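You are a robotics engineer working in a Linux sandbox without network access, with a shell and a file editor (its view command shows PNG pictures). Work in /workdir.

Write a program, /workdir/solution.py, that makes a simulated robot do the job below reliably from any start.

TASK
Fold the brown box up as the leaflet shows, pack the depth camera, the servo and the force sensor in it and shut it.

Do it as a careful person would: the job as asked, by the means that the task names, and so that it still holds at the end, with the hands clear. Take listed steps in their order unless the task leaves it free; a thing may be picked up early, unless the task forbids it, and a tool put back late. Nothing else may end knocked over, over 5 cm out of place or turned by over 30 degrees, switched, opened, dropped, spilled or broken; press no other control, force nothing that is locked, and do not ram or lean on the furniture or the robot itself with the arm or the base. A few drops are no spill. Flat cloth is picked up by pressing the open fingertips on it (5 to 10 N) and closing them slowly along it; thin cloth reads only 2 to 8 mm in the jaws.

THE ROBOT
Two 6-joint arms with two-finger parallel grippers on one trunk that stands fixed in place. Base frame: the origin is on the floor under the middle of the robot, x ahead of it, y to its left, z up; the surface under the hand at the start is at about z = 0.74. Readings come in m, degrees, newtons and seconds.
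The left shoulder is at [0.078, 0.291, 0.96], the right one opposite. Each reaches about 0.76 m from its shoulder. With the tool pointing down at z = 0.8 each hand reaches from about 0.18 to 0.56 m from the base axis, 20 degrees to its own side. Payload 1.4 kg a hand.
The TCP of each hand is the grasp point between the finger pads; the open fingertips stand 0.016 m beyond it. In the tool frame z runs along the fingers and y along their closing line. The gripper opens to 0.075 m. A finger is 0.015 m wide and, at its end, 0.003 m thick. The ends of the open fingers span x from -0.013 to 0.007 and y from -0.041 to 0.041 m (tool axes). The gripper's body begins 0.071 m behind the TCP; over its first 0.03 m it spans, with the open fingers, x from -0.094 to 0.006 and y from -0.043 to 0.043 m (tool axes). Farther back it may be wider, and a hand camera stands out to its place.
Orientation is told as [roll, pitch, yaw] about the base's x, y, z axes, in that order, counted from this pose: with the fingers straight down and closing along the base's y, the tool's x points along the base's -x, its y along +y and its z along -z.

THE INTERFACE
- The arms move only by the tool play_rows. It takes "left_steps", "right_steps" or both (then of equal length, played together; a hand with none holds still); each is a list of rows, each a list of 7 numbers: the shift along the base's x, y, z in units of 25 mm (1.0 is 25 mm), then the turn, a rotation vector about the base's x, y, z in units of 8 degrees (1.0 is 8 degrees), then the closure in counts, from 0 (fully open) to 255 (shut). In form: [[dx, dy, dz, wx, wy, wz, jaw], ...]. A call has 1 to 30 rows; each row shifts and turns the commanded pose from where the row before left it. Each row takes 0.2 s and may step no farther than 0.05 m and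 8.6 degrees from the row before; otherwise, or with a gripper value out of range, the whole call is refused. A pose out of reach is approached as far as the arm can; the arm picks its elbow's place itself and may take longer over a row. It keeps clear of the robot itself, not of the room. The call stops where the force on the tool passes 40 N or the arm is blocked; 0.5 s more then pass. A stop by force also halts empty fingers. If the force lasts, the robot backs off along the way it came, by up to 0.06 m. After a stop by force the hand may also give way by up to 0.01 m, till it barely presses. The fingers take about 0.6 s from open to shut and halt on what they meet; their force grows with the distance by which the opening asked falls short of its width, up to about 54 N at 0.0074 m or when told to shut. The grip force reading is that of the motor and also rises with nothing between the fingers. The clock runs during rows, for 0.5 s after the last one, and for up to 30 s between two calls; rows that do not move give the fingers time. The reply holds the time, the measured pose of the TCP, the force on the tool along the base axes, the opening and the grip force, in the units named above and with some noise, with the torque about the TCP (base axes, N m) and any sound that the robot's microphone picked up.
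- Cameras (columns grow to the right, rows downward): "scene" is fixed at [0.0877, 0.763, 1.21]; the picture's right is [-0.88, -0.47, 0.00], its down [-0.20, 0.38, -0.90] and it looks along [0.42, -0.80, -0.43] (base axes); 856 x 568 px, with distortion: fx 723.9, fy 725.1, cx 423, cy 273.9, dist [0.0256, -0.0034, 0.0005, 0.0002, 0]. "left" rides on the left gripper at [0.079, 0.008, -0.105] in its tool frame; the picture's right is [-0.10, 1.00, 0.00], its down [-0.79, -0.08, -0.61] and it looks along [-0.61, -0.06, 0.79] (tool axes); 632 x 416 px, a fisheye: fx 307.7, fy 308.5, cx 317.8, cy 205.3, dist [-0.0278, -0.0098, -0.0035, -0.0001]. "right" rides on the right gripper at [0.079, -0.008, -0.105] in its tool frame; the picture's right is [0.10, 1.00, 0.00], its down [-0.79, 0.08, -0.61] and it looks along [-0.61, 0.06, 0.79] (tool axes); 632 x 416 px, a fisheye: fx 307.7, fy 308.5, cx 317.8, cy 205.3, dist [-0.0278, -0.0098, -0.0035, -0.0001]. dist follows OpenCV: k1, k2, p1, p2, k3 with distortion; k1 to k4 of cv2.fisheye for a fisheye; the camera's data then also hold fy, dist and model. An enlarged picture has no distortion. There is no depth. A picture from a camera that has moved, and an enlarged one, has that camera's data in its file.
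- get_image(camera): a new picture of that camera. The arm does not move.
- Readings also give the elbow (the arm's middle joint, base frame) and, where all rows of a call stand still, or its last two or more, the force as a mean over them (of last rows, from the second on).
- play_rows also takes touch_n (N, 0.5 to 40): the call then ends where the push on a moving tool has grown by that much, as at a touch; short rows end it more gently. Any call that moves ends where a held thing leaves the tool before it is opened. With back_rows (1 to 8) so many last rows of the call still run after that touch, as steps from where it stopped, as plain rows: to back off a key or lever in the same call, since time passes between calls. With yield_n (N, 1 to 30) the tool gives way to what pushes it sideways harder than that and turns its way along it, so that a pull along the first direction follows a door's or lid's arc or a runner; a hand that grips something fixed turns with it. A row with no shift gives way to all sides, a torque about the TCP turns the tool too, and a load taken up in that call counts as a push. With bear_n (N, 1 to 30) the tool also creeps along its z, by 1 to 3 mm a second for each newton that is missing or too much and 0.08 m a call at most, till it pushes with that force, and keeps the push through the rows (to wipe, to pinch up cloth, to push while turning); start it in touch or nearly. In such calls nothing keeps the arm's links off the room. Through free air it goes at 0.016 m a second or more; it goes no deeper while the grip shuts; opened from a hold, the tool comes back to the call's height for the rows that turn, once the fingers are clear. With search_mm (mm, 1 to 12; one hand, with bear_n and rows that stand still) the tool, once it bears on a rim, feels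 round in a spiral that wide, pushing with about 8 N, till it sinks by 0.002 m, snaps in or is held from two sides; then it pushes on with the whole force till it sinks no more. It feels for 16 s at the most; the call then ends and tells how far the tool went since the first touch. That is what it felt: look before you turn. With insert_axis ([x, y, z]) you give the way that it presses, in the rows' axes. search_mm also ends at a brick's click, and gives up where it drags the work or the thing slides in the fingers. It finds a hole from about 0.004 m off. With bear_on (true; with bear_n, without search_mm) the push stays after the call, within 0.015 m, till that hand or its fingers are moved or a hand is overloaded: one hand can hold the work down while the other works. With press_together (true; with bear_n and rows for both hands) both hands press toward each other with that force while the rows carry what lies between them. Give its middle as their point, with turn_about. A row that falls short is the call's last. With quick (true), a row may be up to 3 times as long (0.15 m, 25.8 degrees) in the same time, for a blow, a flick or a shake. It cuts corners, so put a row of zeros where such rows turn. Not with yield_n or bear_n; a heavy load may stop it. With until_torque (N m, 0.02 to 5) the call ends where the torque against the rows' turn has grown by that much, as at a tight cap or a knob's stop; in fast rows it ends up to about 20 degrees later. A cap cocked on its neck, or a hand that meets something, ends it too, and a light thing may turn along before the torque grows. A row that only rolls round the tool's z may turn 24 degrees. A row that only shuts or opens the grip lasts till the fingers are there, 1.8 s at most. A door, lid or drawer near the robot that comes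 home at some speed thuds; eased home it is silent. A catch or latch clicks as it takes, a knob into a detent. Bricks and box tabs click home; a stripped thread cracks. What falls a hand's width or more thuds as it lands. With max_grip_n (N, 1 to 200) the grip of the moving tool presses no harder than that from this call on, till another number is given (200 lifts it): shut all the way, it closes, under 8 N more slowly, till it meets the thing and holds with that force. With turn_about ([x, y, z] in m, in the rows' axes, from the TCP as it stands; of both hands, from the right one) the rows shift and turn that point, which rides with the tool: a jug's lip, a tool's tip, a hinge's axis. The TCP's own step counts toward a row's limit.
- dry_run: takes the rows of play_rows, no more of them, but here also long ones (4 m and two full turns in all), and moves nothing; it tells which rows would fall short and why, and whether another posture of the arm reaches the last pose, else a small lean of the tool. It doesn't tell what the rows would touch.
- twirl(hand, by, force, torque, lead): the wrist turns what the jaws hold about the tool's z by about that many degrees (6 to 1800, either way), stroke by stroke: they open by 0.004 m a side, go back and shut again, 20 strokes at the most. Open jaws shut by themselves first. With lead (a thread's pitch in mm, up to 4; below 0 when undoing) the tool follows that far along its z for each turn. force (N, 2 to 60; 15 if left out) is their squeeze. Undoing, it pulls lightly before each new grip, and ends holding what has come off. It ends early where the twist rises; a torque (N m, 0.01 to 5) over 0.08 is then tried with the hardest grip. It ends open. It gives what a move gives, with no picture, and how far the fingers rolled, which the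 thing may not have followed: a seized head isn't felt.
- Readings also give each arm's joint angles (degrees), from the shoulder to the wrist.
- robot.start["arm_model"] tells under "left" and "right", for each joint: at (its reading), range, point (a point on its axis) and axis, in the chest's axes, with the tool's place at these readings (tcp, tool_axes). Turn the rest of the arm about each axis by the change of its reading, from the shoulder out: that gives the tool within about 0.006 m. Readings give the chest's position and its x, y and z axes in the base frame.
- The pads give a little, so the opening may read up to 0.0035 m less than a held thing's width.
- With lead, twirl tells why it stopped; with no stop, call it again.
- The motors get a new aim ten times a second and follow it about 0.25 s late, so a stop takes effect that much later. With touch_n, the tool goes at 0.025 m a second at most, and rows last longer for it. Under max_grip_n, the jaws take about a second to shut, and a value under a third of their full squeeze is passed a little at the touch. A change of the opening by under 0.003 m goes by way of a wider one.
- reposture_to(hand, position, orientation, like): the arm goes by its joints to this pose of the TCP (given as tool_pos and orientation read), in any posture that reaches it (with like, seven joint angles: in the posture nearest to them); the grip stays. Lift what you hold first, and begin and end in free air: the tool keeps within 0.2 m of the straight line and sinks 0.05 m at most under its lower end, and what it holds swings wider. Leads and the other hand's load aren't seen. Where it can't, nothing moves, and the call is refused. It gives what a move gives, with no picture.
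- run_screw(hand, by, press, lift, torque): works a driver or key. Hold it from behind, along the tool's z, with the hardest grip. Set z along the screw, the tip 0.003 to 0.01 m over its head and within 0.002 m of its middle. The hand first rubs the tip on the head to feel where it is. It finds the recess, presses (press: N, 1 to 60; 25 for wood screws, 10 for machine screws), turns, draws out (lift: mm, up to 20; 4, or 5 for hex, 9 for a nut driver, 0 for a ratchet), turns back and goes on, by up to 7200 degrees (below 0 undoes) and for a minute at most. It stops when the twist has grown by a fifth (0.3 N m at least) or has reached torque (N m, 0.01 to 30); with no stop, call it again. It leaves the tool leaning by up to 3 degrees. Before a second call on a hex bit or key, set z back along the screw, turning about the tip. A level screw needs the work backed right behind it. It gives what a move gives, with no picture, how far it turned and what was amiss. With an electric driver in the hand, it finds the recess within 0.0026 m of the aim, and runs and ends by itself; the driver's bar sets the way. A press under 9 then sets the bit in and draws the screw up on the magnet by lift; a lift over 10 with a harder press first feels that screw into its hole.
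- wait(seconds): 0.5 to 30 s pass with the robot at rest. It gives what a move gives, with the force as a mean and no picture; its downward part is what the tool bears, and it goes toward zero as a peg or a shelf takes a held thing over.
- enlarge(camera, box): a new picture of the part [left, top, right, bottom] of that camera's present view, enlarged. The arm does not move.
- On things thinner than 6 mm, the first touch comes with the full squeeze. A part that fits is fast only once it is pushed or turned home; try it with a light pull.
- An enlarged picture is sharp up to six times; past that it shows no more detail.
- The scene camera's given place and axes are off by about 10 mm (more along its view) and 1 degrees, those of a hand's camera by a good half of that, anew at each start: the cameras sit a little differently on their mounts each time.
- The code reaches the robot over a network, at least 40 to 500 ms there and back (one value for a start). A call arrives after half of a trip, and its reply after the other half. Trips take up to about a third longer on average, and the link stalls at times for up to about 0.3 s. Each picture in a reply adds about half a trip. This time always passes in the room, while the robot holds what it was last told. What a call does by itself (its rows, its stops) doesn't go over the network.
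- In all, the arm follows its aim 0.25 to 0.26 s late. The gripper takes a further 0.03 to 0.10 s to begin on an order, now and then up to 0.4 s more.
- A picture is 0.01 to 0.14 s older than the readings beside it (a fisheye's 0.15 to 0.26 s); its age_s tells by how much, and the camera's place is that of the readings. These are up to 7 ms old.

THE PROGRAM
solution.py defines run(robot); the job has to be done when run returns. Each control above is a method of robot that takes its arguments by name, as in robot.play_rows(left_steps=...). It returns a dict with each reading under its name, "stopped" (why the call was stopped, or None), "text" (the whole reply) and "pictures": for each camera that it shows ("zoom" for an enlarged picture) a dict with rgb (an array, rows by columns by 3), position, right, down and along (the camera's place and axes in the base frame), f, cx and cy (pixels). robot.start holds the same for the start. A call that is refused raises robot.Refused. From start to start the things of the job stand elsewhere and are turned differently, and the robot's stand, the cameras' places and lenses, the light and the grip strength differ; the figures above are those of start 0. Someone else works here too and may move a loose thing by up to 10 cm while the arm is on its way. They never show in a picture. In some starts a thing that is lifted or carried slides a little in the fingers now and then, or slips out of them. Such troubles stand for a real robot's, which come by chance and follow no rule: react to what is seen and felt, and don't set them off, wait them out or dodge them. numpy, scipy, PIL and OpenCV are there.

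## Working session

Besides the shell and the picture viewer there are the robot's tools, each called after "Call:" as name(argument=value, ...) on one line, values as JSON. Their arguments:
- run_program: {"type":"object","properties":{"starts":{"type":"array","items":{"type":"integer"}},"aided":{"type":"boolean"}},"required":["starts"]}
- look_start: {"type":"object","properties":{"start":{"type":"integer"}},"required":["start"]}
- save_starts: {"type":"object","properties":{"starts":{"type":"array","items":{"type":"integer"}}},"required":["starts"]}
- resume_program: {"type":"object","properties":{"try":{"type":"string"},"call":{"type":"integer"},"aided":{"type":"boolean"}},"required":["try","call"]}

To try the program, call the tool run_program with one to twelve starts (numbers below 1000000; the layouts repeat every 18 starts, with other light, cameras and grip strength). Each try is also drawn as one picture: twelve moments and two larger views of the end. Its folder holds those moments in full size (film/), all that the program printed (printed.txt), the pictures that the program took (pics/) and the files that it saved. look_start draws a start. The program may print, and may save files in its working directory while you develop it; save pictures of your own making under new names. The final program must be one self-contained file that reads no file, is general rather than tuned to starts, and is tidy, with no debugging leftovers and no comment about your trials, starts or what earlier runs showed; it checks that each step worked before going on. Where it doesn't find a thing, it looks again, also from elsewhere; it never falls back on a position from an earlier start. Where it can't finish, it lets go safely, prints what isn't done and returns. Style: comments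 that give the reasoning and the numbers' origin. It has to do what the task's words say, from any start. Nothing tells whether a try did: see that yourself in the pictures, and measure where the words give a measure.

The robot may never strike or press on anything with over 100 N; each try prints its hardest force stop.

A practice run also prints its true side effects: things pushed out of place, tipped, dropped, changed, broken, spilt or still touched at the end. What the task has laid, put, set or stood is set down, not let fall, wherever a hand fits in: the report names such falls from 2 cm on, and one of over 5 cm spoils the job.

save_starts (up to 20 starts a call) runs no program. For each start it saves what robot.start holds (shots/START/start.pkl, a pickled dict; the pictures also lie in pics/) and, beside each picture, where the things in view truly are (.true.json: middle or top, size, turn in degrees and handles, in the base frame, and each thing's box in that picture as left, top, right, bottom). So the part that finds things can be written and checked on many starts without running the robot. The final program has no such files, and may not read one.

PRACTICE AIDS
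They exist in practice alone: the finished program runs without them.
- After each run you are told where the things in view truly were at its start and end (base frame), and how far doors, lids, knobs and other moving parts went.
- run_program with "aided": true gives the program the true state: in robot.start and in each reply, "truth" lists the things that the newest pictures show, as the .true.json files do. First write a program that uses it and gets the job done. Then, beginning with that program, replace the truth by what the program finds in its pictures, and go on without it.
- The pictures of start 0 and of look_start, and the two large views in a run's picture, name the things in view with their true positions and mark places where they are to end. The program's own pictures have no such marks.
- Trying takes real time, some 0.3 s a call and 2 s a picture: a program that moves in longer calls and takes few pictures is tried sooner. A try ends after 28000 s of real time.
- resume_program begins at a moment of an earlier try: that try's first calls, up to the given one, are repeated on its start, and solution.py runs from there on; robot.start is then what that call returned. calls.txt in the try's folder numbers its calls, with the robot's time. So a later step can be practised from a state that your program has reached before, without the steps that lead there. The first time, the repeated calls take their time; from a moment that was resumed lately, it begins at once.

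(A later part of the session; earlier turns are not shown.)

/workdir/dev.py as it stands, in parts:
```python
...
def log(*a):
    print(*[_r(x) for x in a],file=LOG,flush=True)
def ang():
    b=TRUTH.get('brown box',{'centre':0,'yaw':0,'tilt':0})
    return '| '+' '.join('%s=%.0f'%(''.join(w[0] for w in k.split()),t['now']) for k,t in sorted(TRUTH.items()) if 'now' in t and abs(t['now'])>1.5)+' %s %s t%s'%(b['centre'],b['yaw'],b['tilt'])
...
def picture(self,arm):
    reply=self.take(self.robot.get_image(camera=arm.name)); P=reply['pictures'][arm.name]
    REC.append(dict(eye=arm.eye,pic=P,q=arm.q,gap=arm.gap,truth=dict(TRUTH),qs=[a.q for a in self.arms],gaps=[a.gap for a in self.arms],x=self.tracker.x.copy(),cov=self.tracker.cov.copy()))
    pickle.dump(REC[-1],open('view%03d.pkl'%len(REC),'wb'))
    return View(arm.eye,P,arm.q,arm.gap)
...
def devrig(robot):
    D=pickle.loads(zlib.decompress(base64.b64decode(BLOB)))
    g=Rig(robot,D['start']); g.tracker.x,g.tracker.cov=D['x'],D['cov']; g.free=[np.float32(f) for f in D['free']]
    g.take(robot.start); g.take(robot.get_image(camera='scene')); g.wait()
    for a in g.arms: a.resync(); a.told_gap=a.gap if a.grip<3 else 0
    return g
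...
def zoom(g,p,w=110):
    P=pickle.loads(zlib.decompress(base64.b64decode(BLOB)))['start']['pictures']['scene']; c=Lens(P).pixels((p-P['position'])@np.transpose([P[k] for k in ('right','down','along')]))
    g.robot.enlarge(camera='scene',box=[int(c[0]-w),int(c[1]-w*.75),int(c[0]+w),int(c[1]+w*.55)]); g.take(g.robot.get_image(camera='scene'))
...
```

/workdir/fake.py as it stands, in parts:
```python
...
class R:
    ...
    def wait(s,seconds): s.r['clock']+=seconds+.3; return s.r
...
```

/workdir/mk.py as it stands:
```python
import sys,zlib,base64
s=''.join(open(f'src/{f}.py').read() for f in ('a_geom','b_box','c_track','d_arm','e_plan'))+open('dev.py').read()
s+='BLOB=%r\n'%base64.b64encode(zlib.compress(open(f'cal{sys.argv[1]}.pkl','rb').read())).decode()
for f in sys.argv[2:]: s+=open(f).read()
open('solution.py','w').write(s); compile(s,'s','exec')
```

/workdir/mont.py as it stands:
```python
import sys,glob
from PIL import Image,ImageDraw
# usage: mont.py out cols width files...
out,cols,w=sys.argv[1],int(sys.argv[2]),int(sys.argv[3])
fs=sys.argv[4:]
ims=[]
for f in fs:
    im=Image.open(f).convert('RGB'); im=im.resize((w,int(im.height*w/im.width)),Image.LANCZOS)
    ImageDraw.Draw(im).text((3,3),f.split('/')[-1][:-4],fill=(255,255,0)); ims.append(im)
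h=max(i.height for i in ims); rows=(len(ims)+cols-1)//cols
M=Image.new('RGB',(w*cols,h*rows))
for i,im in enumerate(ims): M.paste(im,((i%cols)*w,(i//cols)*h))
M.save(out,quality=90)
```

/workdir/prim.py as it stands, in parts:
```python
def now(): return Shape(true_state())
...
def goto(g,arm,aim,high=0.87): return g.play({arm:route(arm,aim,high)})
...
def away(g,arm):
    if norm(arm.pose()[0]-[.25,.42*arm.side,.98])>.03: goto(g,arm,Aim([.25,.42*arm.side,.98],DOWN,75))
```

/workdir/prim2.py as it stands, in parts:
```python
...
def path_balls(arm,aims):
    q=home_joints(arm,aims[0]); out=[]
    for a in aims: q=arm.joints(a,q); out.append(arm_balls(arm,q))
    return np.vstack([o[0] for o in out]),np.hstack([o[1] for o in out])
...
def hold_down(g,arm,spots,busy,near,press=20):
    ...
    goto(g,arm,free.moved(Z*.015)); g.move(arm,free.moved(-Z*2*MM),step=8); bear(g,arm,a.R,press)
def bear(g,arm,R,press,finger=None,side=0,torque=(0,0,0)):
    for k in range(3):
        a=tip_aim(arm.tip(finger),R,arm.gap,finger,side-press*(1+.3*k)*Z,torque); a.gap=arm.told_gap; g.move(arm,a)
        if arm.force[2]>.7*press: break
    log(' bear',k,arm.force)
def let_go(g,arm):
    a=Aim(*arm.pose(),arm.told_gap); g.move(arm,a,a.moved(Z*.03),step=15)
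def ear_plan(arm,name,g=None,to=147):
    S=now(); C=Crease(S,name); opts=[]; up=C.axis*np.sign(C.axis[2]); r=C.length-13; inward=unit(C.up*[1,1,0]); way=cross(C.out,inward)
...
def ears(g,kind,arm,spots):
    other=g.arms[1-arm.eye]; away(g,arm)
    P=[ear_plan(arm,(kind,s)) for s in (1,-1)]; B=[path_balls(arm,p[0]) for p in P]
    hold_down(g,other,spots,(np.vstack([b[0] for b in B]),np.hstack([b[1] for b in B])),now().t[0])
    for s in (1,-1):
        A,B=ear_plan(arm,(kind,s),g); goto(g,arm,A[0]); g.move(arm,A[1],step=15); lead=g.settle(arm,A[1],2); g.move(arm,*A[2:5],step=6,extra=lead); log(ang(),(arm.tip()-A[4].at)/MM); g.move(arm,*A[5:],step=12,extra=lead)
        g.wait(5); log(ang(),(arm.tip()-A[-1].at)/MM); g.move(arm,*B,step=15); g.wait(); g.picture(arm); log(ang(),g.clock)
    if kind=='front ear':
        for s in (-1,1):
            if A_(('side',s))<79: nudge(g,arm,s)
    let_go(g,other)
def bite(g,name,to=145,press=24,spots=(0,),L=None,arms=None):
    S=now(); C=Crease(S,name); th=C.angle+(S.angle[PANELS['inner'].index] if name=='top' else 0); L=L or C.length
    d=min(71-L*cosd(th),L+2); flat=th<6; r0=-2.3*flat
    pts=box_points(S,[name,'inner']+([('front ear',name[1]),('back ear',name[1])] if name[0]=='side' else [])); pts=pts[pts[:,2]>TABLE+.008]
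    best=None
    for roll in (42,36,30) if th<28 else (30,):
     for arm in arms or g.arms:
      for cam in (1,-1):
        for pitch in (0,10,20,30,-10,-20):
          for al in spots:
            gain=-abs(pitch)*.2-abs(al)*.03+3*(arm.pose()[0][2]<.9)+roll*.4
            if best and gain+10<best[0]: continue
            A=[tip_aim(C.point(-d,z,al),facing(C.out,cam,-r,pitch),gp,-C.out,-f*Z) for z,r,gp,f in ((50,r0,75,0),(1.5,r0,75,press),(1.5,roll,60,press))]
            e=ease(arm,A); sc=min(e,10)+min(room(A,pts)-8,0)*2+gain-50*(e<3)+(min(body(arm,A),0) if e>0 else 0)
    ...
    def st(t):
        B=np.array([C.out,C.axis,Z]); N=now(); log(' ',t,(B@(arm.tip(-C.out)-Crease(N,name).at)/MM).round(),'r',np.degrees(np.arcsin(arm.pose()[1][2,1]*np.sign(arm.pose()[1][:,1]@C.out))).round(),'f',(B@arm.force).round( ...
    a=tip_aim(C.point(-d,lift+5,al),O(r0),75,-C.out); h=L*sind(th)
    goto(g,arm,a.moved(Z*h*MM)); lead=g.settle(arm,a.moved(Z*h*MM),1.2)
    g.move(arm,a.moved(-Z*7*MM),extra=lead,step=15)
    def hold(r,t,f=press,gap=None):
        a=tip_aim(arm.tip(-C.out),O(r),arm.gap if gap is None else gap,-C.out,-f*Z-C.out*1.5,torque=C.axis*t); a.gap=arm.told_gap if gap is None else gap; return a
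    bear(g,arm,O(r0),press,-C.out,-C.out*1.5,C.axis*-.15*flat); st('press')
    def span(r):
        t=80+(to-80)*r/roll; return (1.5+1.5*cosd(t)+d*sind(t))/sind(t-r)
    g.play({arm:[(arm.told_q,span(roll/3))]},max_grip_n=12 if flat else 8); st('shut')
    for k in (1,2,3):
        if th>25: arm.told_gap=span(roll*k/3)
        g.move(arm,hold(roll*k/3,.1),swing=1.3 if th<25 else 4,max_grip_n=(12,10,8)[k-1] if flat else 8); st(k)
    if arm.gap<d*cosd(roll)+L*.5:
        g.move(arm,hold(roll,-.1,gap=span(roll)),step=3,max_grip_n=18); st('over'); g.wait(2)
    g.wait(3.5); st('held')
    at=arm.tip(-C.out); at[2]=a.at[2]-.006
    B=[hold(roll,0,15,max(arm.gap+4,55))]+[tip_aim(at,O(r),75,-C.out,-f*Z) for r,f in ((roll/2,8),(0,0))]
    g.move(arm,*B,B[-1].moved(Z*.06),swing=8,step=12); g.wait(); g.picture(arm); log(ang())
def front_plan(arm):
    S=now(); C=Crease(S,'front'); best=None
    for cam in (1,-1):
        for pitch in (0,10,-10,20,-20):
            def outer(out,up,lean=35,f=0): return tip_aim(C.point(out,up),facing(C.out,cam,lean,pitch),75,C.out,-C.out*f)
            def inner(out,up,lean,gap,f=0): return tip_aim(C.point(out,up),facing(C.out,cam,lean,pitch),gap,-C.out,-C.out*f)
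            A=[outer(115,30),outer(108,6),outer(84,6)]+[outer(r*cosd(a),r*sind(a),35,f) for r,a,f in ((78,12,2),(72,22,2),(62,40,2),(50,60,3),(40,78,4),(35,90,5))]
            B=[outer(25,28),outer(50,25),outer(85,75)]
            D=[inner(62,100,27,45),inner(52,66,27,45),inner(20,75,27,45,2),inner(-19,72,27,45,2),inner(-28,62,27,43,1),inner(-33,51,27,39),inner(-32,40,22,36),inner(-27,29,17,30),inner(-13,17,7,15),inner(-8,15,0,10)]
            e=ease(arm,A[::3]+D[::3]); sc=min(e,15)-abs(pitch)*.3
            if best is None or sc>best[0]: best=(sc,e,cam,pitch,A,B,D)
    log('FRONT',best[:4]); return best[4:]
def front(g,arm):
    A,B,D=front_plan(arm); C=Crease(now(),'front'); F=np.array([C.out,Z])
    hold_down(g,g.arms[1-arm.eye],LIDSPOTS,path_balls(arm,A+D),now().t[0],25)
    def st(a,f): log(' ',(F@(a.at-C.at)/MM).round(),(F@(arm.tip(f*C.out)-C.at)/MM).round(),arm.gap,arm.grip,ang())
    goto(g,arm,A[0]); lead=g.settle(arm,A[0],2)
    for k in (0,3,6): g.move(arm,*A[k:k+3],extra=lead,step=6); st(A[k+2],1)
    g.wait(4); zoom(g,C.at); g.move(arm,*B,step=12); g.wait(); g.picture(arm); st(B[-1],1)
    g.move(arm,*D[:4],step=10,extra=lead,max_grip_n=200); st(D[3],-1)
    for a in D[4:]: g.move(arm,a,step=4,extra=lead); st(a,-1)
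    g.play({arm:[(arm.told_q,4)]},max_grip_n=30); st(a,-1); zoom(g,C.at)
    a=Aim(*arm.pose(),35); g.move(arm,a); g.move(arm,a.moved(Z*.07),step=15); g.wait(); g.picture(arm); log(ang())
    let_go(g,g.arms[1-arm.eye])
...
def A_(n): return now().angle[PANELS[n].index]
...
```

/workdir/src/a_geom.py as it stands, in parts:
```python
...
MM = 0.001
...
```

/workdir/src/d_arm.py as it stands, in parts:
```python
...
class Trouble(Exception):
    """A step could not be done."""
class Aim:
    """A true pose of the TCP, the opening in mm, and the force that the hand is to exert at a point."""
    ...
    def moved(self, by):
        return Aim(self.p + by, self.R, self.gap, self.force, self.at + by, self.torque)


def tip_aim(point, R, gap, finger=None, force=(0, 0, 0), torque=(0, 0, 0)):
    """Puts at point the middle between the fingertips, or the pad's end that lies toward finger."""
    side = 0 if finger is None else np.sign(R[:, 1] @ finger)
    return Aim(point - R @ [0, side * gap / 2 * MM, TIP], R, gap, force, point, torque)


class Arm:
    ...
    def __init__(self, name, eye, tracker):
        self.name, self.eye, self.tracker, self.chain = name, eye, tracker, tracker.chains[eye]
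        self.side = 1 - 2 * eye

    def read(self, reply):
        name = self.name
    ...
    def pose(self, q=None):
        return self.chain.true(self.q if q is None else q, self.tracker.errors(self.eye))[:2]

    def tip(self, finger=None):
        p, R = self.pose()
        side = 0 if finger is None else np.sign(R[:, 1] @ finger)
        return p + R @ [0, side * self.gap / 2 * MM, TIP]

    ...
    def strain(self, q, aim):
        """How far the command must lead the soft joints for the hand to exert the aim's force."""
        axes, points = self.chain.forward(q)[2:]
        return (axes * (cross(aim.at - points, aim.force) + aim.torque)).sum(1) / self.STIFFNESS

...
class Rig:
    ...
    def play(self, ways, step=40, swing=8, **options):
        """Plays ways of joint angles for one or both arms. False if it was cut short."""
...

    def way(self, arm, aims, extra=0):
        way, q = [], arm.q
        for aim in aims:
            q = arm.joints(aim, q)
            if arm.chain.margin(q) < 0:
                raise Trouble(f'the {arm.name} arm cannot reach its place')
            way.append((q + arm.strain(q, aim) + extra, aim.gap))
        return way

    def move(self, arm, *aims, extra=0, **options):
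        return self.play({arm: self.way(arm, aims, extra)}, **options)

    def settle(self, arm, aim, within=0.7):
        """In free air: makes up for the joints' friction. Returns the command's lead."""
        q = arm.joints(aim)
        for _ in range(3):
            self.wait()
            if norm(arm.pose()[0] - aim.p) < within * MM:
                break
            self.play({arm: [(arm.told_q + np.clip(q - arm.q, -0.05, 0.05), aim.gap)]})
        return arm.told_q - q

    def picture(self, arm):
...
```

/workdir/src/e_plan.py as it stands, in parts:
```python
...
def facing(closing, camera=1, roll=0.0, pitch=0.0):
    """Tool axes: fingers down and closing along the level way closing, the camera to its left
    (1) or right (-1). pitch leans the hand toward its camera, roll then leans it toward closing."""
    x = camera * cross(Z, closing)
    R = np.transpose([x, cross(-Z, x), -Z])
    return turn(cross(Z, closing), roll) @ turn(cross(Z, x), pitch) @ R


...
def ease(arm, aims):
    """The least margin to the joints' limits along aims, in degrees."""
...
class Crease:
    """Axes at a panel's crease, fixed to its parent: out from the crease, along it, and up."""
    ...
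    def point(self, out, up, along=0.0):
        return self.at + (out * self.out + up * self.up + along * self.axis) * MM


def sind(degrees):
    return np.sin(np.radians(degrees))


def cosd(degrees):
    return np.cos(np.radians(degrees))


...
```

```bash
cd /workdir; ./lg 026 60 200 | sed 's/lbe=.. //; s/rbe=.. //'
```

```text
026_start6/log.txt
HOLD right [6.4, 36.5, 17.6, 'lid', [0, 140], 0, 0]
 bear 1 [-4.1, -1.5, 20.4]
EAR ['front ear', 1] left [5.0, 19.6, 93.8, 30, 0]
| lfe=-9 ls=76 rfe=46 rs=85 [0.405, 0.021, 0.744] -174.0 t2 [16.4, -7.9, -1.6]
| lfe=-9 ls=76 rfe=148 rs=79 [0.405, 0.021, 0.742] -174.0 t0 [16.6, -7.8, -4.9]
| lfe=-9 ls=76 rfe=86 rs=78 [0.405, 0.021, 0.742] -174.0 t0 357.0
EAR ['front ear', -1] left [4.5, 14.2, 176.7, -20, 0]
| lfe=42 ls=76 rfe=86 rs=78 [0.405, 0.021, 0.744] -174.0 t2 [-18.9, 4.3, -3.3]
| lfe=144 ls=74 rfe=86 rs=78 [0.405, 0.021, 0.742] -174.0 t0 [-17.2, 3.4, -2.2]
| lfe=84 ls=74 rfe=86 rs=78 [0.405, 0.021, 0.742] -174.0 t0 381.7
| lfe=84 ls=92 rfe=86 rs=78 [0.405, 0.021, 0.742] -174.0 t0
| lfe=84 ls=85 rfe=86 rs=78 [0.405, 0.021, 0.742] -174.0 t0
TEXT None ['the left forearm leant on something, up to 7 N']
| lfe=84 ls=85 rfe=86 rs=91 [0.405, 0.021, 0.742] -174.0 t0
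| lfe=84 ls=85 rfe=86 rs=83 [0.405, 0.021, 0.742] -174.0 t0
BITE top 1.1 21.5 27.4 15.0 left 1 10 -15 42 404.9
 bear 1 [2.1, -3.4, 17.4]
  press [-17.0, -21.0, -2.0] r -1.0 f [-4.0, 17.0] g 75.0 0.0 A [-0.0, 1.0, -0.0]
  shut [-17.0, -20.0, -2.0] r -1.0 f [-3.0, 19.0] g 70.8 6.8 A [0.0, 1.0, -0.0]
  1 [-21.0, -19.0, -0.0] r 12.0 f [4.0, 18.0] g 69.1 7.0 A [11.0, 12.0, 0.0]
  2 [-17.0, -20.0, 0.0] r 27.0 f [5.0, 12.0] g 59.3 3.4 A [13.0, 27.0, 0.0]
  3 [-13.0, -20.0, 0.0] r 37.0 f [8.0, 12.0] g 20.7 0.1 A [-1.0, 8.0, -0.0]
  over [-15.0, -21.0, -1.0] r 41.0 f [10.0, 19.0] g 11.5 0.0 A [-1.0, 8.0, -0.0]
  held [-15.0, -21.0, -1.0] r 41.0 f [9.0, 19.0] g 11.5 0.0 A [-1.0, 8.0, -0.0]
| lfe=84 ls=85 rfe=86 rs=83 wt=8 [0.403, 0.021, 0.742] -174.0 t0
| lfe=84 ls=85 rfe=86 rs=83 wt=8 [0.403, 0.021, 0.742] -174.0 t0
```

```bash
cd /workdir
python3 - <<'E'
s=open('src/d_arm.py').read()
s=s.replace("        self.side = 1 - 2 * eye\n","        self.side = 1 - 2 * eye\n        self.lead = np.zeros(6)        # by which the command must lead the joints in free air\n")
s=s.replace("def way(self, arm, aims, extra=0):","def way(self, arm, aims):").replace("arm.strain(q, aim) + extra,","arm.strain(q, aim) + arm.lead,")
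s=s.replace("def move(self, arm, *aims, extra=0, **options):","def move(self, arm, *aims, **options):").replace("self.way(arm, aims, extra)","self.way(arm, aims)")
s=s.replace(" Returns the command's lead.","").replace("        return arm.told_q - q\n","        arm.lead = arm.told_q - q\n")
open('src/d_arm.py','w').write(s)
s=open('prim2.py').read().replace(",extra=lead","").replace("lead=g.settle","g.settle")
a=s.index("def bear"); b=s.index("def let_go")
s=s[:a]+'''def bear(g,arm,R,press,finger=None,side=0,torque=(0,0,0)):
    arm.boost=0
    for k in range(3):
        a=tip_aim(arm.tip(finger),R,arm.gap,finger,side-(press+arm.boost)*Z,torque); a.gap=arm.told_gap; z=arm.tip(finger)[2]; g.move(arm,a)
        if z-arm.tip(finger)[2]<.002: arm.boost+=np.clip(.7*(press-arm.force[2]),-6,6)
        if arm.force[2]>.8*press: break
    log(' bear',k,arm.force,arm.boost)
'''+s[b:]
s=s.replace("-f*Z-C.out*1.5,torque=C.axis*t)","-(f+arm.boost)*Z-C.out*1.5,torque=C.axis*t)")
s=s.replace("max_grip_n=12 if flat else 8); st('shut')","max_grip_n=14 if th<12 else 8); st('shut')").replace("max_grip_n=(12,10,8)[k-1] if flat else 8); st(k)","max_grip_n=(14,12,11)[k-1] if th<12 else 8); st(k); arm.boost+=np.clip(.6*(press-arm.force[2]),-4,4)")
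s=s.replace("flat=th<6; r0=-2.3*flat","flat=th<12; r0=-2.3*flat")
open('prim2.py','w').write(s)
E
cat > e11.py <<'E'
def run(robot):
    g=devrig(robot); L,R=g.arms
    try:
        for k in range(2):
            if A_('top')+A_('inner')<14: bite(g,'top',L=49.5,spots=(0,15,-15),arms=[L])
        if A_('top')+A_('inner')>7: front(g,L)
    except Exception as e: log('EXC',repr(e))
    away(g,R); away(g,L); zoom(g,now().t[0],130); log(ang())
E
python3 mk.py 6 prim.py prim2.py e11.py; python3 fake.py 6 026; grep -n ' 40[0-9]\.' runs/026_start6/calls.txt
```

```text
ok 40.3
184:184 401.4 s play_rows
185:185 403.1 s play_rows
186:186 404.9 s play_rows
187:187 409.9 s play_rows
```

Call:
resume_program(try="026_start6", call=186, aided=true)

```text
start 6: the program ran to its end; ended at 510 s after 52 calls; force stops 0; side effects: none; picture: runs/027_start6/film.png
truly, at the start (base frame, m): brown box middle [0.382, -0.057, 0.741], turned -156.0 degrees; depth camera middle [0.273, -0.378, 0.75], turned -25.0 degrees; brown box inside top [0.382, -0.059, 0.743], turned -156.0 degrees; servo middle [0.338, 0.31, 0.75], turned -15.0 degrees; force sensor middle [0.208, 0.145, 0.749], turned -21.0 degrees; brown box right back ear middle [0.316, -0.188, 0.741], turned to 0.0 degrees (shut 90.0, open 0.0); brown box right lid wing middle [0.362, -0.265, 0.741], turned to 0.0 degrees (shut 90.0, open 0.0); brown box back wall middle [0.42, -0.141, 0.741], turned to -0.0 degrees (shut 90.0, open 0.0); brown box right side middle [0.278, -0.105, 0.741], turned to 0.0 degrees (shut 90.0, open 0.0); brown box lid middle [0.455, -0.22, 0.741], turned to -0.0 degrees (shut 90.0, open 0.0); brown box inner wall middle [0.323, 0.073, 0.741], turned to 0.0 degrees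 (shut 90.0, open 0.0); brown box lid flap middle [0.489, -0.295, 0.741], turned to 0.0 degrees (shut 90.0, open 0.0); brown box wall top middle [0.333, 0.05, 0.741], turned to -0.0 degrees (shut 90.0, open 0.0); brown box front wall middle [0.344, 0.026, 0.741], turned to -0.0 degrees (shut 90.0, open 0.0); brown box right front ear middle [0.239, -0.019, 0.741], turned to -0.0 degrees (shut 90.0, open 0.0); brown box left back ear middle [0.523, -0.094, 0.741], turned to 0.0 degrees (shut 90.0, open 0.0)
truly, at the end (base frame, m): brown box middle [0.405, 0.018, 0.741], turned -174.0 degrees; depth camera middle [0.273, -0.378, 0.75], turned -25.0 degrees; brown box inside top [0.405, 0.016, 0.743], turned -174.0 degrees; servo middle [0.338, 0.31, 0.75], turned -15.0 degrees; force sensor middle [0.208, 0.145, 0.749], turned -21.0 degrees; brown box lid flap middle [0.431, -0.241, 0.746], turned to 0.3 degrees (shut 90.0, open 0.0); brown box right lid wing middle [0.32, -0.173, 0.744], turned to 0.3 degrees (shut 90.0, open 0.0); brown box inner wall middle [0.391, 0.153, 0.772], turned to 7.4 degrees (shut 90.0, open 0.0); brown box wall top middle [0.393, 0.133, 0.757], turned to 13.6 degrees (shut 90.0, open 0.0); brown box lid middle [0.423, -0.159, 0.744], turned to 0.1 degrees (shut 90.0, open 0.0); brown box right front ear middle [0.332, 0.079, 0.768], turned to 85.8 degrees (shut 90.0, open 0.0); brown box front wall middle [0.396, 0.108, 0.748], turned to 17.2 degrees (shut 90.0, open 0.0); brown box right back ear middle [0.343, -0.059, 0.767], turned to 79.5 degrees (shut 90.0, open 0.0); brown box left front ear middle [0.463, 0.093, 0.766], turned to 83.3 degrees (shut 90.0, open 0.0); brown box left lid wing middle [0.526, -0.152, 0.744], turned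 to 0.6 degrees (shut 90.0, open 0.0)
truly, parts that move: brown box right back ear turns from 90 (shut) to 0 (open) degrees: 0 at the start, 0 to 79.9 on the way, 79.5 at the end; brown box right lid wing turns from 90 (shut) to 0 (open) degrees: 0 at the start, 0 to 0.3 on the way, 0.3 at the end; brown box back wall turns from 90 (shut) to 0 (open) degrees: -0 at the start, -0.3 to 13.7 on the way, 1.3 at the end; brown box right side turns from 90 (shut) to 0 (open) degrees: 0 at the start, 0 to 90.9 on the way, 82.4 at the end; brown box lid turns from 90 (shut) to 0 (open) degrees: -0 at the start, -0 to 0.9 on the way, 0.1 at the end; brown box inner wall turns from 90 (shut) to 0 (open) degrees: 0 at the start, 0 to 21.3 on the way, 7.4 at the end; brown box lid flap turns from 90 (shut) to 0 (open) degrees: 0 at the start, 0 to 0.3 on the way, 0.3 at the end; brown box wall top turns from 90 (shut) to 0 (open) degrees: -0 at the start, -0 to 33.7 on the way, 13.6 at the end
```

```bash
cd /workdir; ./lg 027 60 200 | sed 's/lbe=.. //; s/rbe=.. //'
```

```text
027_start6/log.txt
BITE top 1.1 21.5 27.8 13.5 left 1 10 0 42 406.6
 bear 0 [1.9, -3.6, 22.1] 0
  press [-17.0, -5.0, -3.0] r -1.0 f [-4.0, 22.0] g 74.9 0.1 A [-0.0, 1.0, -0.0]
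  shut [-17.0, -5.0, -3.0] r -1.0 f [-1.0, 24.0] g 70.1 10.7 A [0.0, 1.0, -0.0]
  1 [-19.0, -7.0, -5.0] r 12.0 f [3.0, 28.0] g 68.6 10.1 A [11.0, 12.0, -0.0]
  2 [-20.0, -7.0, -5.0] r 27.0 f [1.0, 30.0] g 64.5 7.9 A [18.0, 27.0, 0.0]
  3 [-8.0, -6.0, -1.0] r 43.0 f [6.0, 19.0] g 50.0 4.6 A [21.0, 34.0, -0.0]
  held [-1.0, -6.0, 0.0] r 41.0 f [4.0, 14.0] g 21.6 0.0 A [6.0, 12.0, -0.0]
| iw=6 lfe=83 ls=85 rfe=86 rs=83 wt=10 [0.404, 0.018, 0.742] -174.0 t0
FRONT [15.0, 44.2, 1, 0]
HOLD right [8.3, 35.5, 23.2, 'back', [0, 92], -45, 0]
 bear 2 [-5.2, 1.0, 23.3] 6.5
  [84.0, 6.0] [89.0, 7.0] 74.8 0.0 | iw=6 lfe=83 ls=85 rfe=86 rs=83 wt=12 [0.405, 0.018, 0.741] -174.0 t0
  [47.0, 40.0] [49.0, 38.0] 74.8 0.0 | bw=9 fw=8 iw=12 lfe=83 ls=85 rfe=86 rs=82 wt=22 [0.405, 0.017, 0.752] -174.0 t9
  [0.0, 35.0] [14.0, 35.0] 74.8 0.4 | bw=14 fw=24 iw=3 lfe=83 ls=85 rfe=86 rs=82 wt=14 [0.405, 0.016, 0.758] -174.0 t14
  [85.0, 75.0] [87.0, 75.0] 74.8 0.0 | bw=3 fw=18 iw=6 lfe=83 ls=85 rfe=86 rs=82 wt=12 [0.405, 0.018, 0.745] -174.0 t3
  [-19.0, 72.0] [-23.0, 77.0] 44.5 0.0 | fw=17 iw=7 lfe=83 ls=85 rfe=86 rs=82 wt=14 [0.405, 0.018, 0.742] -174.0 t1
  [-28.0, 62.0] [-30.0, 68.0] 43.3 0.0 | fw=17 iw=7 lfe=83 ls=85 rfe=86 rs=82 wt=14 [0.405, 0.018, 0.742] -174.0 t1
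  [-33.0, 51.0] [-32.0, 53.0] 38.5 0.1 | fw=17 iw=7 lfe=83 ls=85 rfe=86 rs=82 wt=14 [0.405, 0.018, 0.742] -174.0 t1
  [-32.0, 40.0] [-32.0, 43.0] 35.5 0.1 | fw=17 iw=7 lfe=83 ls=85 rfe=86 rs=82 wt=14 [0.405, 0.018, 0.742] -174.0 t1
  [-27.0, 29.0] [-29.0, 32.0] 29.5 0.0 | fw=17 iw=7 lfe=83 ls=85 rfe=86 rs=82 wt=14 [0.405, 0.018, 0.742] -174.0 t1
  [-13.0, 17.0] [-16.0, 20.0] 14.9 0.2 | fw=17 iw=7 lfe=83 ls=85 rfe=86 rs=82 wt=14 [0.405, 0.018, 0.742] -174.0 t1
  [-8.0, 15.0] [-13.0, 17.0] 9.6 0.1 | fw=17 iw=7 lfe=83 ls=85 rfe=86 rs=82 wt=14 [0.405, 0.018, 0.742] -174.0 t1
  [-8.0, 15.0] [-6.0, 18.0] 3.5 0.0 | fw=17 iw=7 lfe=83 ls=85 rfe=86 rs=82 wt=14 [0.405, 0.018, 0.742] -174.0 t1
| fw=17 iw=7 lfe=83 ls=85 rfe=86 rs=82 wt=14 [0.405, 0.018, 0.742] -174.0 t1
| fw=17 iw=7 lfe=83 ls=85 rfe=86 rs=82 wt=14 [0.405, 0.018, 0.741] -174.0 t0
```

```bash
cd /workdir
sed -i "s/hold_down(g,g.arms\[1-arm.eye\],LIDSPOTS,path_balls(arm,A+D),now().t\[0\],25)/hold_down(g,g.arms[1-arm.eye],[('base',(u,v)) for u in (0,40,-40) for v in (20,32)],path_balls(arm,A+D),now().t[0],25)/; s/(42,36,30) if th<28/(32,) if th<28/" prim2.py
cat > e11.py <<'E'
def run(robot):
    g=devrig(robot); L,R=g.arms
    try: front(g,L)
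    except Exception as e: log('EXC',repr(e))
    away(g,R); away(g,L); zoom(g,now().t[0],130); log(ang())
E
python3 mk.py 6 prim.py prim2.py e11.py; python3 fake.py 6 026; grep HOLD /tmp/fk/log.txt; grep get_image runs/027_start6/calls.txt | tail -7
```

```text
ok 59.89999999999999
HOLD right [2.7, 33.0, 8.5, 'base', [0, 32], -90, 15]
187 405.2 s get_image
203 444.2 s get_image
216 472.5 s get_image
219 477.6 s get_image
229 493.6 s get_image
233 498.5 s get_image
238 509.9 s get_image
```

Call:
resume_program(try="027_start6", call=203, aided=true)

```text
start 6: the program ran to its end; ended at 518 s after 39 calls; force stops 0; side effects: none; picture: runs/028_start6/film.png
truly, at the start (base frame, m): brown box middle [0.382, -0.057, 0.741], turned -156.0 degrees; depth camera middle [0.273, -0.378, 0.75], turned -25.0 degrees; brown box inside top [0.382, -0.059, 0.743], turned -156.0 degrees; servo middle [0.338, 0.31, 0.75], turned -15.0 degrees; force sensor middle [0.208, 0.145, 0.749], turned -21.0 degrees; brown box right back ear middle [0.316, -0.188, 0.741], turned to 0.0 degrees (shut 90.0, open 0.0); brown box right lid wing middle [0.362, -0.265, 0.741], turned to 0.0 degrees (shut 90.0, open 0.0); brown box back wall middle [0.42, -0.141, 0.741], turned to -0.0 degrees (shut 90.0, open 0.0); brown box right side middle [0.278, -0.105, 0.741], turned to 0.0 degrees (shut 90.0, open 0.0); brown box lid middle [0.455, -0.22, 0.741], turned to -0.0 degrees (shut 90.0, open 0.0); brown box inner wall middle [0.323, 0.073, 0.741], turned to 0.0 degrees (shut 90.0, open 0.0); brown box lid flap middle [0.489, -0.295, 0.741], turned to 0.0 degrees (shut 90.0, open 0.0); brown box wall top middle [0.333, 0.05, 0.741], turned to -0.0 degrees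 (shut 90.0, open 0.0); brown box front wall middle [0.344, 0.026, 0.741], turned to -0.0 degrees (shut 90.0, open 0.0); brown box right front ear middle [0.239, -0.019, 0.741], turned to -0.0 degrees (shut 90.0, open 0.0); brown box left back ear middle [0.523, -0.094, 0.741], turned to 0.0 degrees (shut 90.0, open 0.0)
truly, at the end (base frame, m): brown box middle [0.405, 0.015, 0.741], turned -174.0 degrees; depth camera middle [0.273, -0.378, 0.75], turned -25.0 degrees; brown box inside top [0.405, 0.013, 0.743], turned -174.0 degrees; servo middle [0.338, 0.31, 0.75], turned -15.0 degrees; force sensor middle [0.208, 0.145, 0.749], turned -21.0 degrees; brown box lid flap middle [0.431, -0.244, 0.742], turned to 0.3 degrees (shut 90.0, open 0.0); brown box right lid wing middle [0.319, -0.176, 0.742], turned to 0.2 degrees (shut 90.0, open 0.0); brown box lid middle [0.423, -0.162, 0.742], turned to 0.0 degrees (shut 90.0, open 0.0); brown box inner wall middle [0.397, 0.09, 0.809], turned to 7.8 degrees (shut 90.0, open 0.0); brown box wall top middle [0.396, 0.101, 0.786], turned to 42.0 degrees (shut 90.0, open 0.0); brown box right front ear middle [0.324, 0.071, 0.774], turned to 93.6 degrees (shut 90.0, open 0.0); brown box front wall middle [0.397, 0.093, 0.762], turned to 66.0 degrees (shut 90.0, open 0.0); brown box right back ear middle [0.334, -0.063, 0.772], turned to 79.5 degrees (shut 90.0, open 0.0); brown box left front ear middle [0.471, 0.086, 0.773], turned to 93.3 degrees (shut 90.0, open 0.0)
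truly, parts that move: brown box right back ear turns from 90 (shut) to 0 (open) degrees: 0 at the start, 0 to 79.9 on the way, 79.5 at the end; brown box right lid wing turns from 90 (shut) to 0 (open) degrees: 0 at the start, 0 to 0.3 on the way, 0.2 at the end; brown box back wall turns from 90 (shut) to 0 (open) degrees: -0 at the start, -0.3 to 0.2 on the way, 0 at the end; brown box right side turns from 90 (shut) to 0 (open) degrees: 0 at the start, 0 to 82.7 on the way, 66.3 at the end; brown box lid turns from 90 (shut) to 0 (open) degrees: -0 at the start, -0.1 to 0.1 on the way, 0 at the end; brown box inner wall turns from 90 (shut) to 0 (open) degrees: 0 at the start, 0 to 21.3 on the way, 7.8 at the end; brown box lid flap turns from 90 (shut) to 0 (open) degrees: 0 at the start, 0 to 0.3 on the way, 0.3 at the end; brown box wall top turns from 90 (shut) to 0 (open) degrees: -0 at the start, -0 to 74.8 on the way, 42 at the end
```

```bash
cd /workdir; ./lg 028 60 200 | sed 's/lbe=.. //; s/rbe=.. //'
```

```text
028_start6/log.txt
FRONT [15.0, 44.2, 1, 0]
HOLD right [2.4, 33.0, 8.2, 'base', [0, 32], -90, 15]
 bear 2 [-0.8, 6.2, 20.6] 9.1
  [84.0, 6.0] [86.0, 5.0] 75.2 0.1 | iw=6 lfe=83 ls=85 rfe=86 rs=83 wt=12 [0.404, 0.018, 0.741] -174.0 t0
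  [47.0, 40.0] [55.0, 33.0] 75.2 0.3 | fw=17 iw=15 lfe=83 ls=85 rfe=86 rs=83 wt=28 [0.405, 0.018, 0.741] -174.0 t0
  [0.0, 35.0] [-11.0, 49.0] 74.4 0.1 | fw=96 iw=8 lfe=124 ls=78 rfe=139 rs=81 wt=24 [0.405, 0.017, 0.741] -174.0 t0
  [85.0, 75.0] [86.0, 71.0] 75.1 0.0 | fw=57 iw=8 lfe=84 ls=68 rfe=86 rs=70 wt=14 [0.405, 0.016, 0.741] -174.0 t0
  [-19.0, 72.0] [-20.0, 75.0] 44.6 0.0 | fw=93 iw=9 lfe=100 ls=69 rfe=100 rs=70 wt=18 [0.405, 0.016, 0.741] -174.0 t0
  [-28.0, 62.0] [-29.0, 67.0] 43.1 0.3 | fw=96 iw=15 lfe=108 ls=70 rfe=108 rs=71 wt=28 [0.405, 0.016, 0.741] -174.0 t0
  [-33.0, 51.0] [-36.0, 58.0] 39.5 0.8 | fw=99 iw=19 lfe=122 ls=69 rfe=122 rs=69 wt=38 [0.405, 0.016, 0.741] -174.0 t0
  [-32.0, 40.0] [-40.0, 50.0] 36.4 1.6 | fw=102 iw=20 lfe=139 ls=70 rfe=138 rs=71 wt=46 [0.405, 0.016, 0.741] -174.0 t0
  [-27.0, 29.0] [-39.0, 47.0] 31.6 10.0 | fw=103 iw=20 lfe=144 ls=70 rfe=142 rs=71 wt=48 [0.405, 0.016, 0.741] -174.0 t0
  [-13.0, 17.0] [-27.0, 38.0] 16.1 6.6 | fw=104 iw=12 lfe=150 ls=69 rfe=151 rs=70 wt=55 [0.405, 0.016, 0.741] -174.0 t0
  [-8.0, 15.0] [-25.0, 34.0] 11.1 5.0 | fw=109 iw=10 lfe=156 ls=65 rfe=156 rs=65 wt=60 [0.405, 0.016, 0.741] -174.0 t0
  [-8.0, 15.0] [-24.0, 33.0] 7.0 6.6 | fw=112 iw=7 lfe=156 ls=60 rfe=156 rs=60 wt=60 [0.405, 0.016, 0.741] -174.0 t0
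| fw=66 iw=8 lfe=93 ls=68 rfe=94 rs=66 wt=42 [0.405, 0.016, 0.741] -174.0 t0
| fw=66 iw=8 lfe=93 ls=68 rfe=94 rs=66 wt=42 [0.405, 0.015, 0.741] -174.0 t0
```

```bash
cd /workdir && ls runs/028_start6/pics | tail -14 | grep png | tr '\n' ' '; python3 mont.py v/a.jpg 2 640 $(ls runs/028_start6/pics/*zoom*.png | tail -3 | head -2) $(ls runs/028_start6/pics/*left*.png | tail -2)
```

```text
269_scene.png 272_left.png 281_zoom.png 282_scene.png 286_left.png 290_zoom.png 291_scene.png 
```

View /workdir/v/a.jpg

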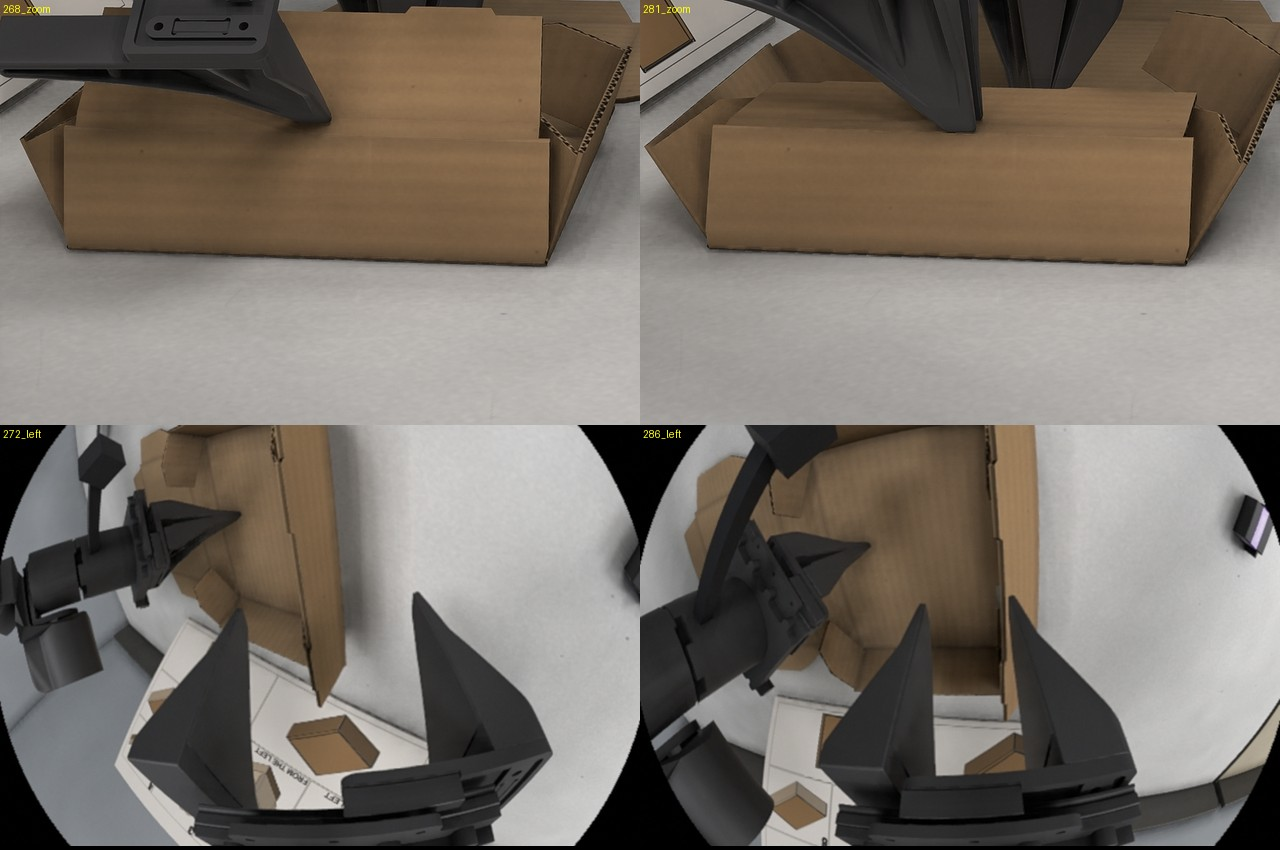

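```bash
cd /workdir
python3 - <<'E'
s=open('prim2.py').read()
a=s.index("            A=[outer(115,30)"); b=s.index("            e=ease(arm,A[::3]+D[::3])")
s=s[:a]+'''            A=[outer(115,30),outer(108,5),outer(85,5)]+[outer(*wallpt(f,t,30,o),35,F) for f,t,o,F in ((8,22,6,1),(18,26,3,1),(32,32,1.5,1),(48,37,1.5,1.3),(64,41,1.5,1.6),(80,44,1.5,2))]
            B=[outer(*wallpt(60,30,30,1.5)),outer(*wallpt(40,20,30,3)),outer(85,75)]
            D=[inner(72,100,27,45),inner(60,58,27,45)]+[inner(*wallpt(f,t,30,3),l,gp,F) for f,t,l,gp,F in ((65,30,27,45,1),(82,45,27,45,1.5),(86,68,27,45,1),(88,90,27,41,.5),(90,112,22,38,.5),(90,135,17,32,1))]+[outer(1.5,15,10,2,16),outer(1.5,15,6,2,10)]
'''+s[b:]
s=s.replace("def outer(out,up,lean=35,f=0): return tip_aim(C.point(out,up),facing(C.out,cam,lean,pitch),75,","def outer(out,up,lean=35,f=0,gap=75): return tip_aim(C.point(out,up),facing(C.out,cam,lean,pitch),gap,")
s=s.replace("g.move(arm,*D[:4],step=10,max_grip_n=200); st(D[3],-1)","g.move(arm,*D[:2],step=10,max_grip_n=200); g.move(arm,*D[2:4],step=4); st(D[3],-1)").replace("for a in D[4:]: g.move(arm,a,step=4); st(a,-1)","for a in D[4:]:\n        g.move(arm,a,step=1.5); st(a,-1)\n        if A_(('side',1))<72: raise Trouble('splay')")
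s+='''def wallpt(f,total,s,off=1.5):
    e=lambda a:np.array([cosd(a),sind(a)])
    return 45*e(f)+6.7*e(f+total*.55)+s*e(f+total)+off*e(f+total-90)
'''
open('prim2.py','w').write(s)
E
python3 mk.py 6 prim.py prim2.py e11.py; python3 fake.py 6 026
```

```text
ok 69.5
```

Call:
resume_program(try="027_start6", call=203, aided=true)

```text
start 6: the program ran to its end; ended at 527 s after 40 calls; force stops 0; side effects: none; picture: runs/029_start6/film.png
truly, at the start (base frame, m): brown box middle [0.382, -0.057, 0.741], turned -156.0 degrees; depth camera middle [0.273, -0.378, 0.75], turned -25.0 degrees; brown box inside top [0.382, -0.059, 0.743], turned -156.0 degrees; servo middle [0.338, 0.31, 0.75], turned -15.0 degrees; force sensor middle [0.208, 0.145, 0.749], turned -21.0 degrees; brown box right back ear middle [0.316, -0.188, 0.741], turned to 0.0 degrees (shut 90.0, open 0.0); brown box right lid wing middle [0.362, -0.265, 0.741], turned to 0.0 degrees (shut 90.0, open 0.0); brown box back wall middle [0.42, -0.141, 0.741], turned to -0.0 degrees (shut 90.0, open 0.0); brown box right side middle [0.278, -0.105, 0.741], turned to 0.0 degrees (shut 90.0, open 0.0); brown box lid middle [0.455, -0.22, 0.741], turned to -0.0 degrees (shut 90.0, open 0.0); brown box inner wall middle [0.323, 0.073, 0.741], turned to 0.0 degrees (shut 90.0, open 0.0); brown box lid flap middle [0.489, -0.295, 0.741], turned to 0.0 degrees (shut 90.0, open 0.0); brown box wall top middle [0.333, 0.05, 0.741], turned to -0.0 degrees (shut 90.0, open 0.0); brown box front wall middle [0.344, 0.026, 0.741], turned to -0.0 degrees (shut 90.0, open 0.0); brown box right front ear middle [0.239, -0.019, 0.741], turned to -0.0 degrees (shut 90.0, open 0.0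); brown box left back ear middle [0.523, -0.094, 0.741], turned to 0.0 degrees (shut 90.0, open 0.0)
truly, at the end (base frame, m): brown box middle [0.405, 0.017, 0.741], turned -174.0 degrees; depth camera middle [0.273, -0.378, 0.75], turned -25.0 degrees; brown box inside top [0.405, 0.015, 0.743], turned -174.0 degrees; servo middle [0.338, 0.31, 0.75], turned -15.0 degrees; force sensor middle [0.208, 0.145, 0.749], turned -21.0 degrees; brown box lid flap middle [0.431, -0.242, 0.742], turned to 0.3 degrees (shut 90.0, open 0.0); brown box right lid wing middle [0.32, -0.174, 0.742], turned to 0.2 degrees (shut 90.0, open 0.0); brown box lid middle [0.423, -0.16, 0.742], turned to -0.0 degrees (shut 90.0, open 0.0); brown box wall top middle [0.395, 0.113, 0.781], turned to 29.9 degrees (shut 90.0, open 0.0); brown box right back ear middle [0.343, -0.06, 0.767], turned to 79.5 degrees (shut 90.0, open 0.0); brown box inner wall middle [0.397, 0.095, 0.795], turned to 67.4 degrees (shut 90.0, open 0.0); brown box right front ear middle [0.332, 0.077, 0.767], turned to 86.3 degrees (shut 90.0, open 0.0); brown box front wall middle [0.397, 0.099, 0.76], turned to 52.6 degrees (shut 90.0, open 0.0); brown box back wall middle [0.414, -0.074, 0.741], turned to 0.0 degrees (shut 90.0, open 0.0); brown box left lid wing middle [0.527, -0.153, 0.742], turned to 0.5 degrees (shut 90.0, open 0.0); brown box left front ear middle [0.463, 0.092, 0.766], turned to 84.4 degrees (shut 90.0, open 0.0)
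truly, parts that move: brown box right back ear turns from 90 (shut) to 0 (open) degrees: 0 at the start, 0 to 79.5 on the way, 79.5 at the end; brown box right lid wing turns from 90 (shut) to 0 (open) degrees: 0 at the start, 0 to 0.2 on the way, 0.2 at the end; brown box back wall turns from 90 (shut) to 0 (open) degrees: -0 at the start, -0 to 0.1 on the way, 0 at the end; brown box right side turns from 90 (shut) to 0 (open) degrees: 0 at the start, 0 to 87.6 on the way, 82.7 at the end; brown box lid turns from 90 (shut) to 0 (open) degrees: -0 at the start, -0.1 to -0 on the way, -0 at the end; brown box inner wall turns from 90 (shut) to 0 (open) degrees: 0 at the start, 0 to 119.4 on the way, 67.4 at the end; brown box lid flap turns from 90 (shut) to 0 (open) degrees: 0 at the start, 0 to 0.3 on the way, 0.3 at the end; brown box wall top turns from 90 (shut) to 0 (open) degrees: -0 at the start, -0 to 55.6 on the way, 29.9 at the end
```

```bash
cd /workdir; ./lg 029 60 200 | sed 's/lbe=.. //; s/rbe=.. //; s/\[0.40.*\] -174.0//'
```

```text
029_start6/log.txt
FRONT [15.0, 50.1, 1, 0]
HOLD right [9.2, 33.0, 21.2, 'base', [0, 32], -90, 15]
 bear 2 [-0.4, 5.4, 17.4] 5.3
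  [85.0, 5.0] [87.0, 4.0] 75.2 0.0 | iw=6 lfe=83 ls=85 rfe=86 rs=83 wt=11  t0
  [57.0, 55.0] [60.0, 50.0] 75.2 0.1 | fw=23 iw=14 lfe=83 ls=85 rfe=86 rs=83 wt=26  t0
  [-9.0, 77.0] [-10.0, 77.0] 75.2 0.1 | fw=82 iw=13 lfe=88 ls=84 rfe=88 rs=82 wt=23  t0
  [85.0, 75.0] [84.0, 71.0] 75.2 0.0 | fw=46 iw=8 lfe=84 ls=84 rfe=86 rs=82 wt=14  t0
  [-11.0, 77.0] [-13.0, 78.0] 44.4 0.0 | fw=89 iw=9 lfe=89 ls=83 rfe=89 rs=82 wt=18  t0
  [-26.0, 66.0] [-27.0, 70.0] 44.4 0.0 | fw=91 iw=16 lfe=95 ls=83 rfe=94 rs=82 wt=31  t0
  [-33.0, 54.0] [-36.0, 58.0] 41.4 0.5 | fw=92 iw=19 lfe=103 ls=82 rfe=101 rs=82 wt=51  t0
  [-35.0, 40.0] [-38.0, 48.0] 39.3 4.9 | fw=92 iw=31 lfe=103 ls=83 rfe=102 rs=83 wt=55  t0
  [-30.0, 28.0] [-34.0, 39.0] 33.5 4.7 | fw=91 iw=64 lfe=99 ls=84 rfe=98 rs=84 wt=43  t0
TEXT stopped in row 5 (left hand): the held thing left the tool; the commanded pose is now the measured one []
  [2.0, 15.0] [-17.0, 25.0] 16.6 3.8 | fw=89 iw=107 lfe=90 ls=87 rfe=90 rs=87 wt=54  t0
  [2.0, 15.0] [-13.0, 21.0] 11.5 12.6 | fw=90 iw=117 lfe=90 ls=88 rfe=90 rs=88 wt=56  t0
  [2.0, 15.0] [-13.0, 21.0] 10.7 26.1 | fw=90 iw=119 lfe=90 ls=88 rfe=90 rs=88 wt=56  t0
| fw=53 iw=67 lfe=84 ls=85 rfe=86 rs=83 wt=30  t0
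TEXT None ['right hand out of reach, approached as far as the arm can: row 23 (row 23: joint 4 at its end (1 is at the shoulder); short by 0.016 m and 2.0 degrees']
| fw=53 iw=67 lfe=84 ls=85 rfe=86 rs=83 wt=30  t0
```

```bash
cd /workdir
python3 - <<'E'
s=open('prim2.py').read()
s+='''def roll_over(g,arm):
    S=now(); C=Crease(S,'front'); F=np.array([C.out,Z]); t0=A_('top')+A_('inner'); cam=1
    def outer(out,up,lean,f,gap): return tip_aim(C.point(out,up),facing(C.out,cam,lean),gap,C.out,-Z*f)
    def inner(out,up,lean,gap,f=0): return tip_aim(C.point(out,up),facing(C.out,cam,lean),gap,-C.out,-C.out*f)
    p=wallpt(C.angle,t0,30,14)
    D=[inner(p[0],p[1]+35,27,45),inner(*p,27,45)]+[inner(*wallpt(f,t,30,3),l,gp,F) for f,t,l,gp,F in ((65,30,27,45,1),(80,45,27,45,1),(84,68,27,45,.5),(86,90,27,43,0),(87,112,22,40,0),(88,135,15,34,0)) if t>t0]+[outer(2,20,7,0,20),outer(1.5,19,2,0,13)]
    hold_down(g,g.arms[1-arm.eye],[('base',(u,v)) for u in (0,40,-40) for v in (20,32)],path_balls(arm,D),now().t[0],25)
    def st(a,f): log(' ',(F@(a.at-C.at)/MM).round(),(F@(arm.tip(f*C.out)-C.at)/MM).round(),arm.gap,arm.grip,F@arm.force,ang())
    goto(g,arm,D[0]); g.settle(arm,D[0],2); g.move(arm,D[1],step=10,max_grip_n=200)
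    for a in D[2:]: g.move(arm,a,step=2) or g.move(arm,a,step=2); st(a,-1)
    g.play({arm:[(arm.told_q,0)]},max_grip_n=12); st(a,1)
    for z in (14,10,7):
        a=outer(1.5,z,2,10,9); a.gap=0; g.move(arm,a,step=1); st(a,1)
    g.play({arm:[(arm.told_q,0)]},max_grip_n=30); st(a,1)
    zoom(g,C.at)
    a=Aim(*arm.pose(),35); g.move(arm,a); g.move(arm,a.moved(Z*.07),step=15); g.wait(); g.picture(arm); log(ang())
    let_go(g,g.arms[1-arm.eye])
'''
open('prim2.py','w').write(s)
E
sed -i 's/front(g,L)/roll_over(g,L)/' e11.py; python3 mk.py 6 prim.py prim2.py e11.py; python3 fake.py 6 029; tail -1 runs/029_start6/calls.txt
```

```text
ok 47.19999999999999
243 527.0 s get_image
```

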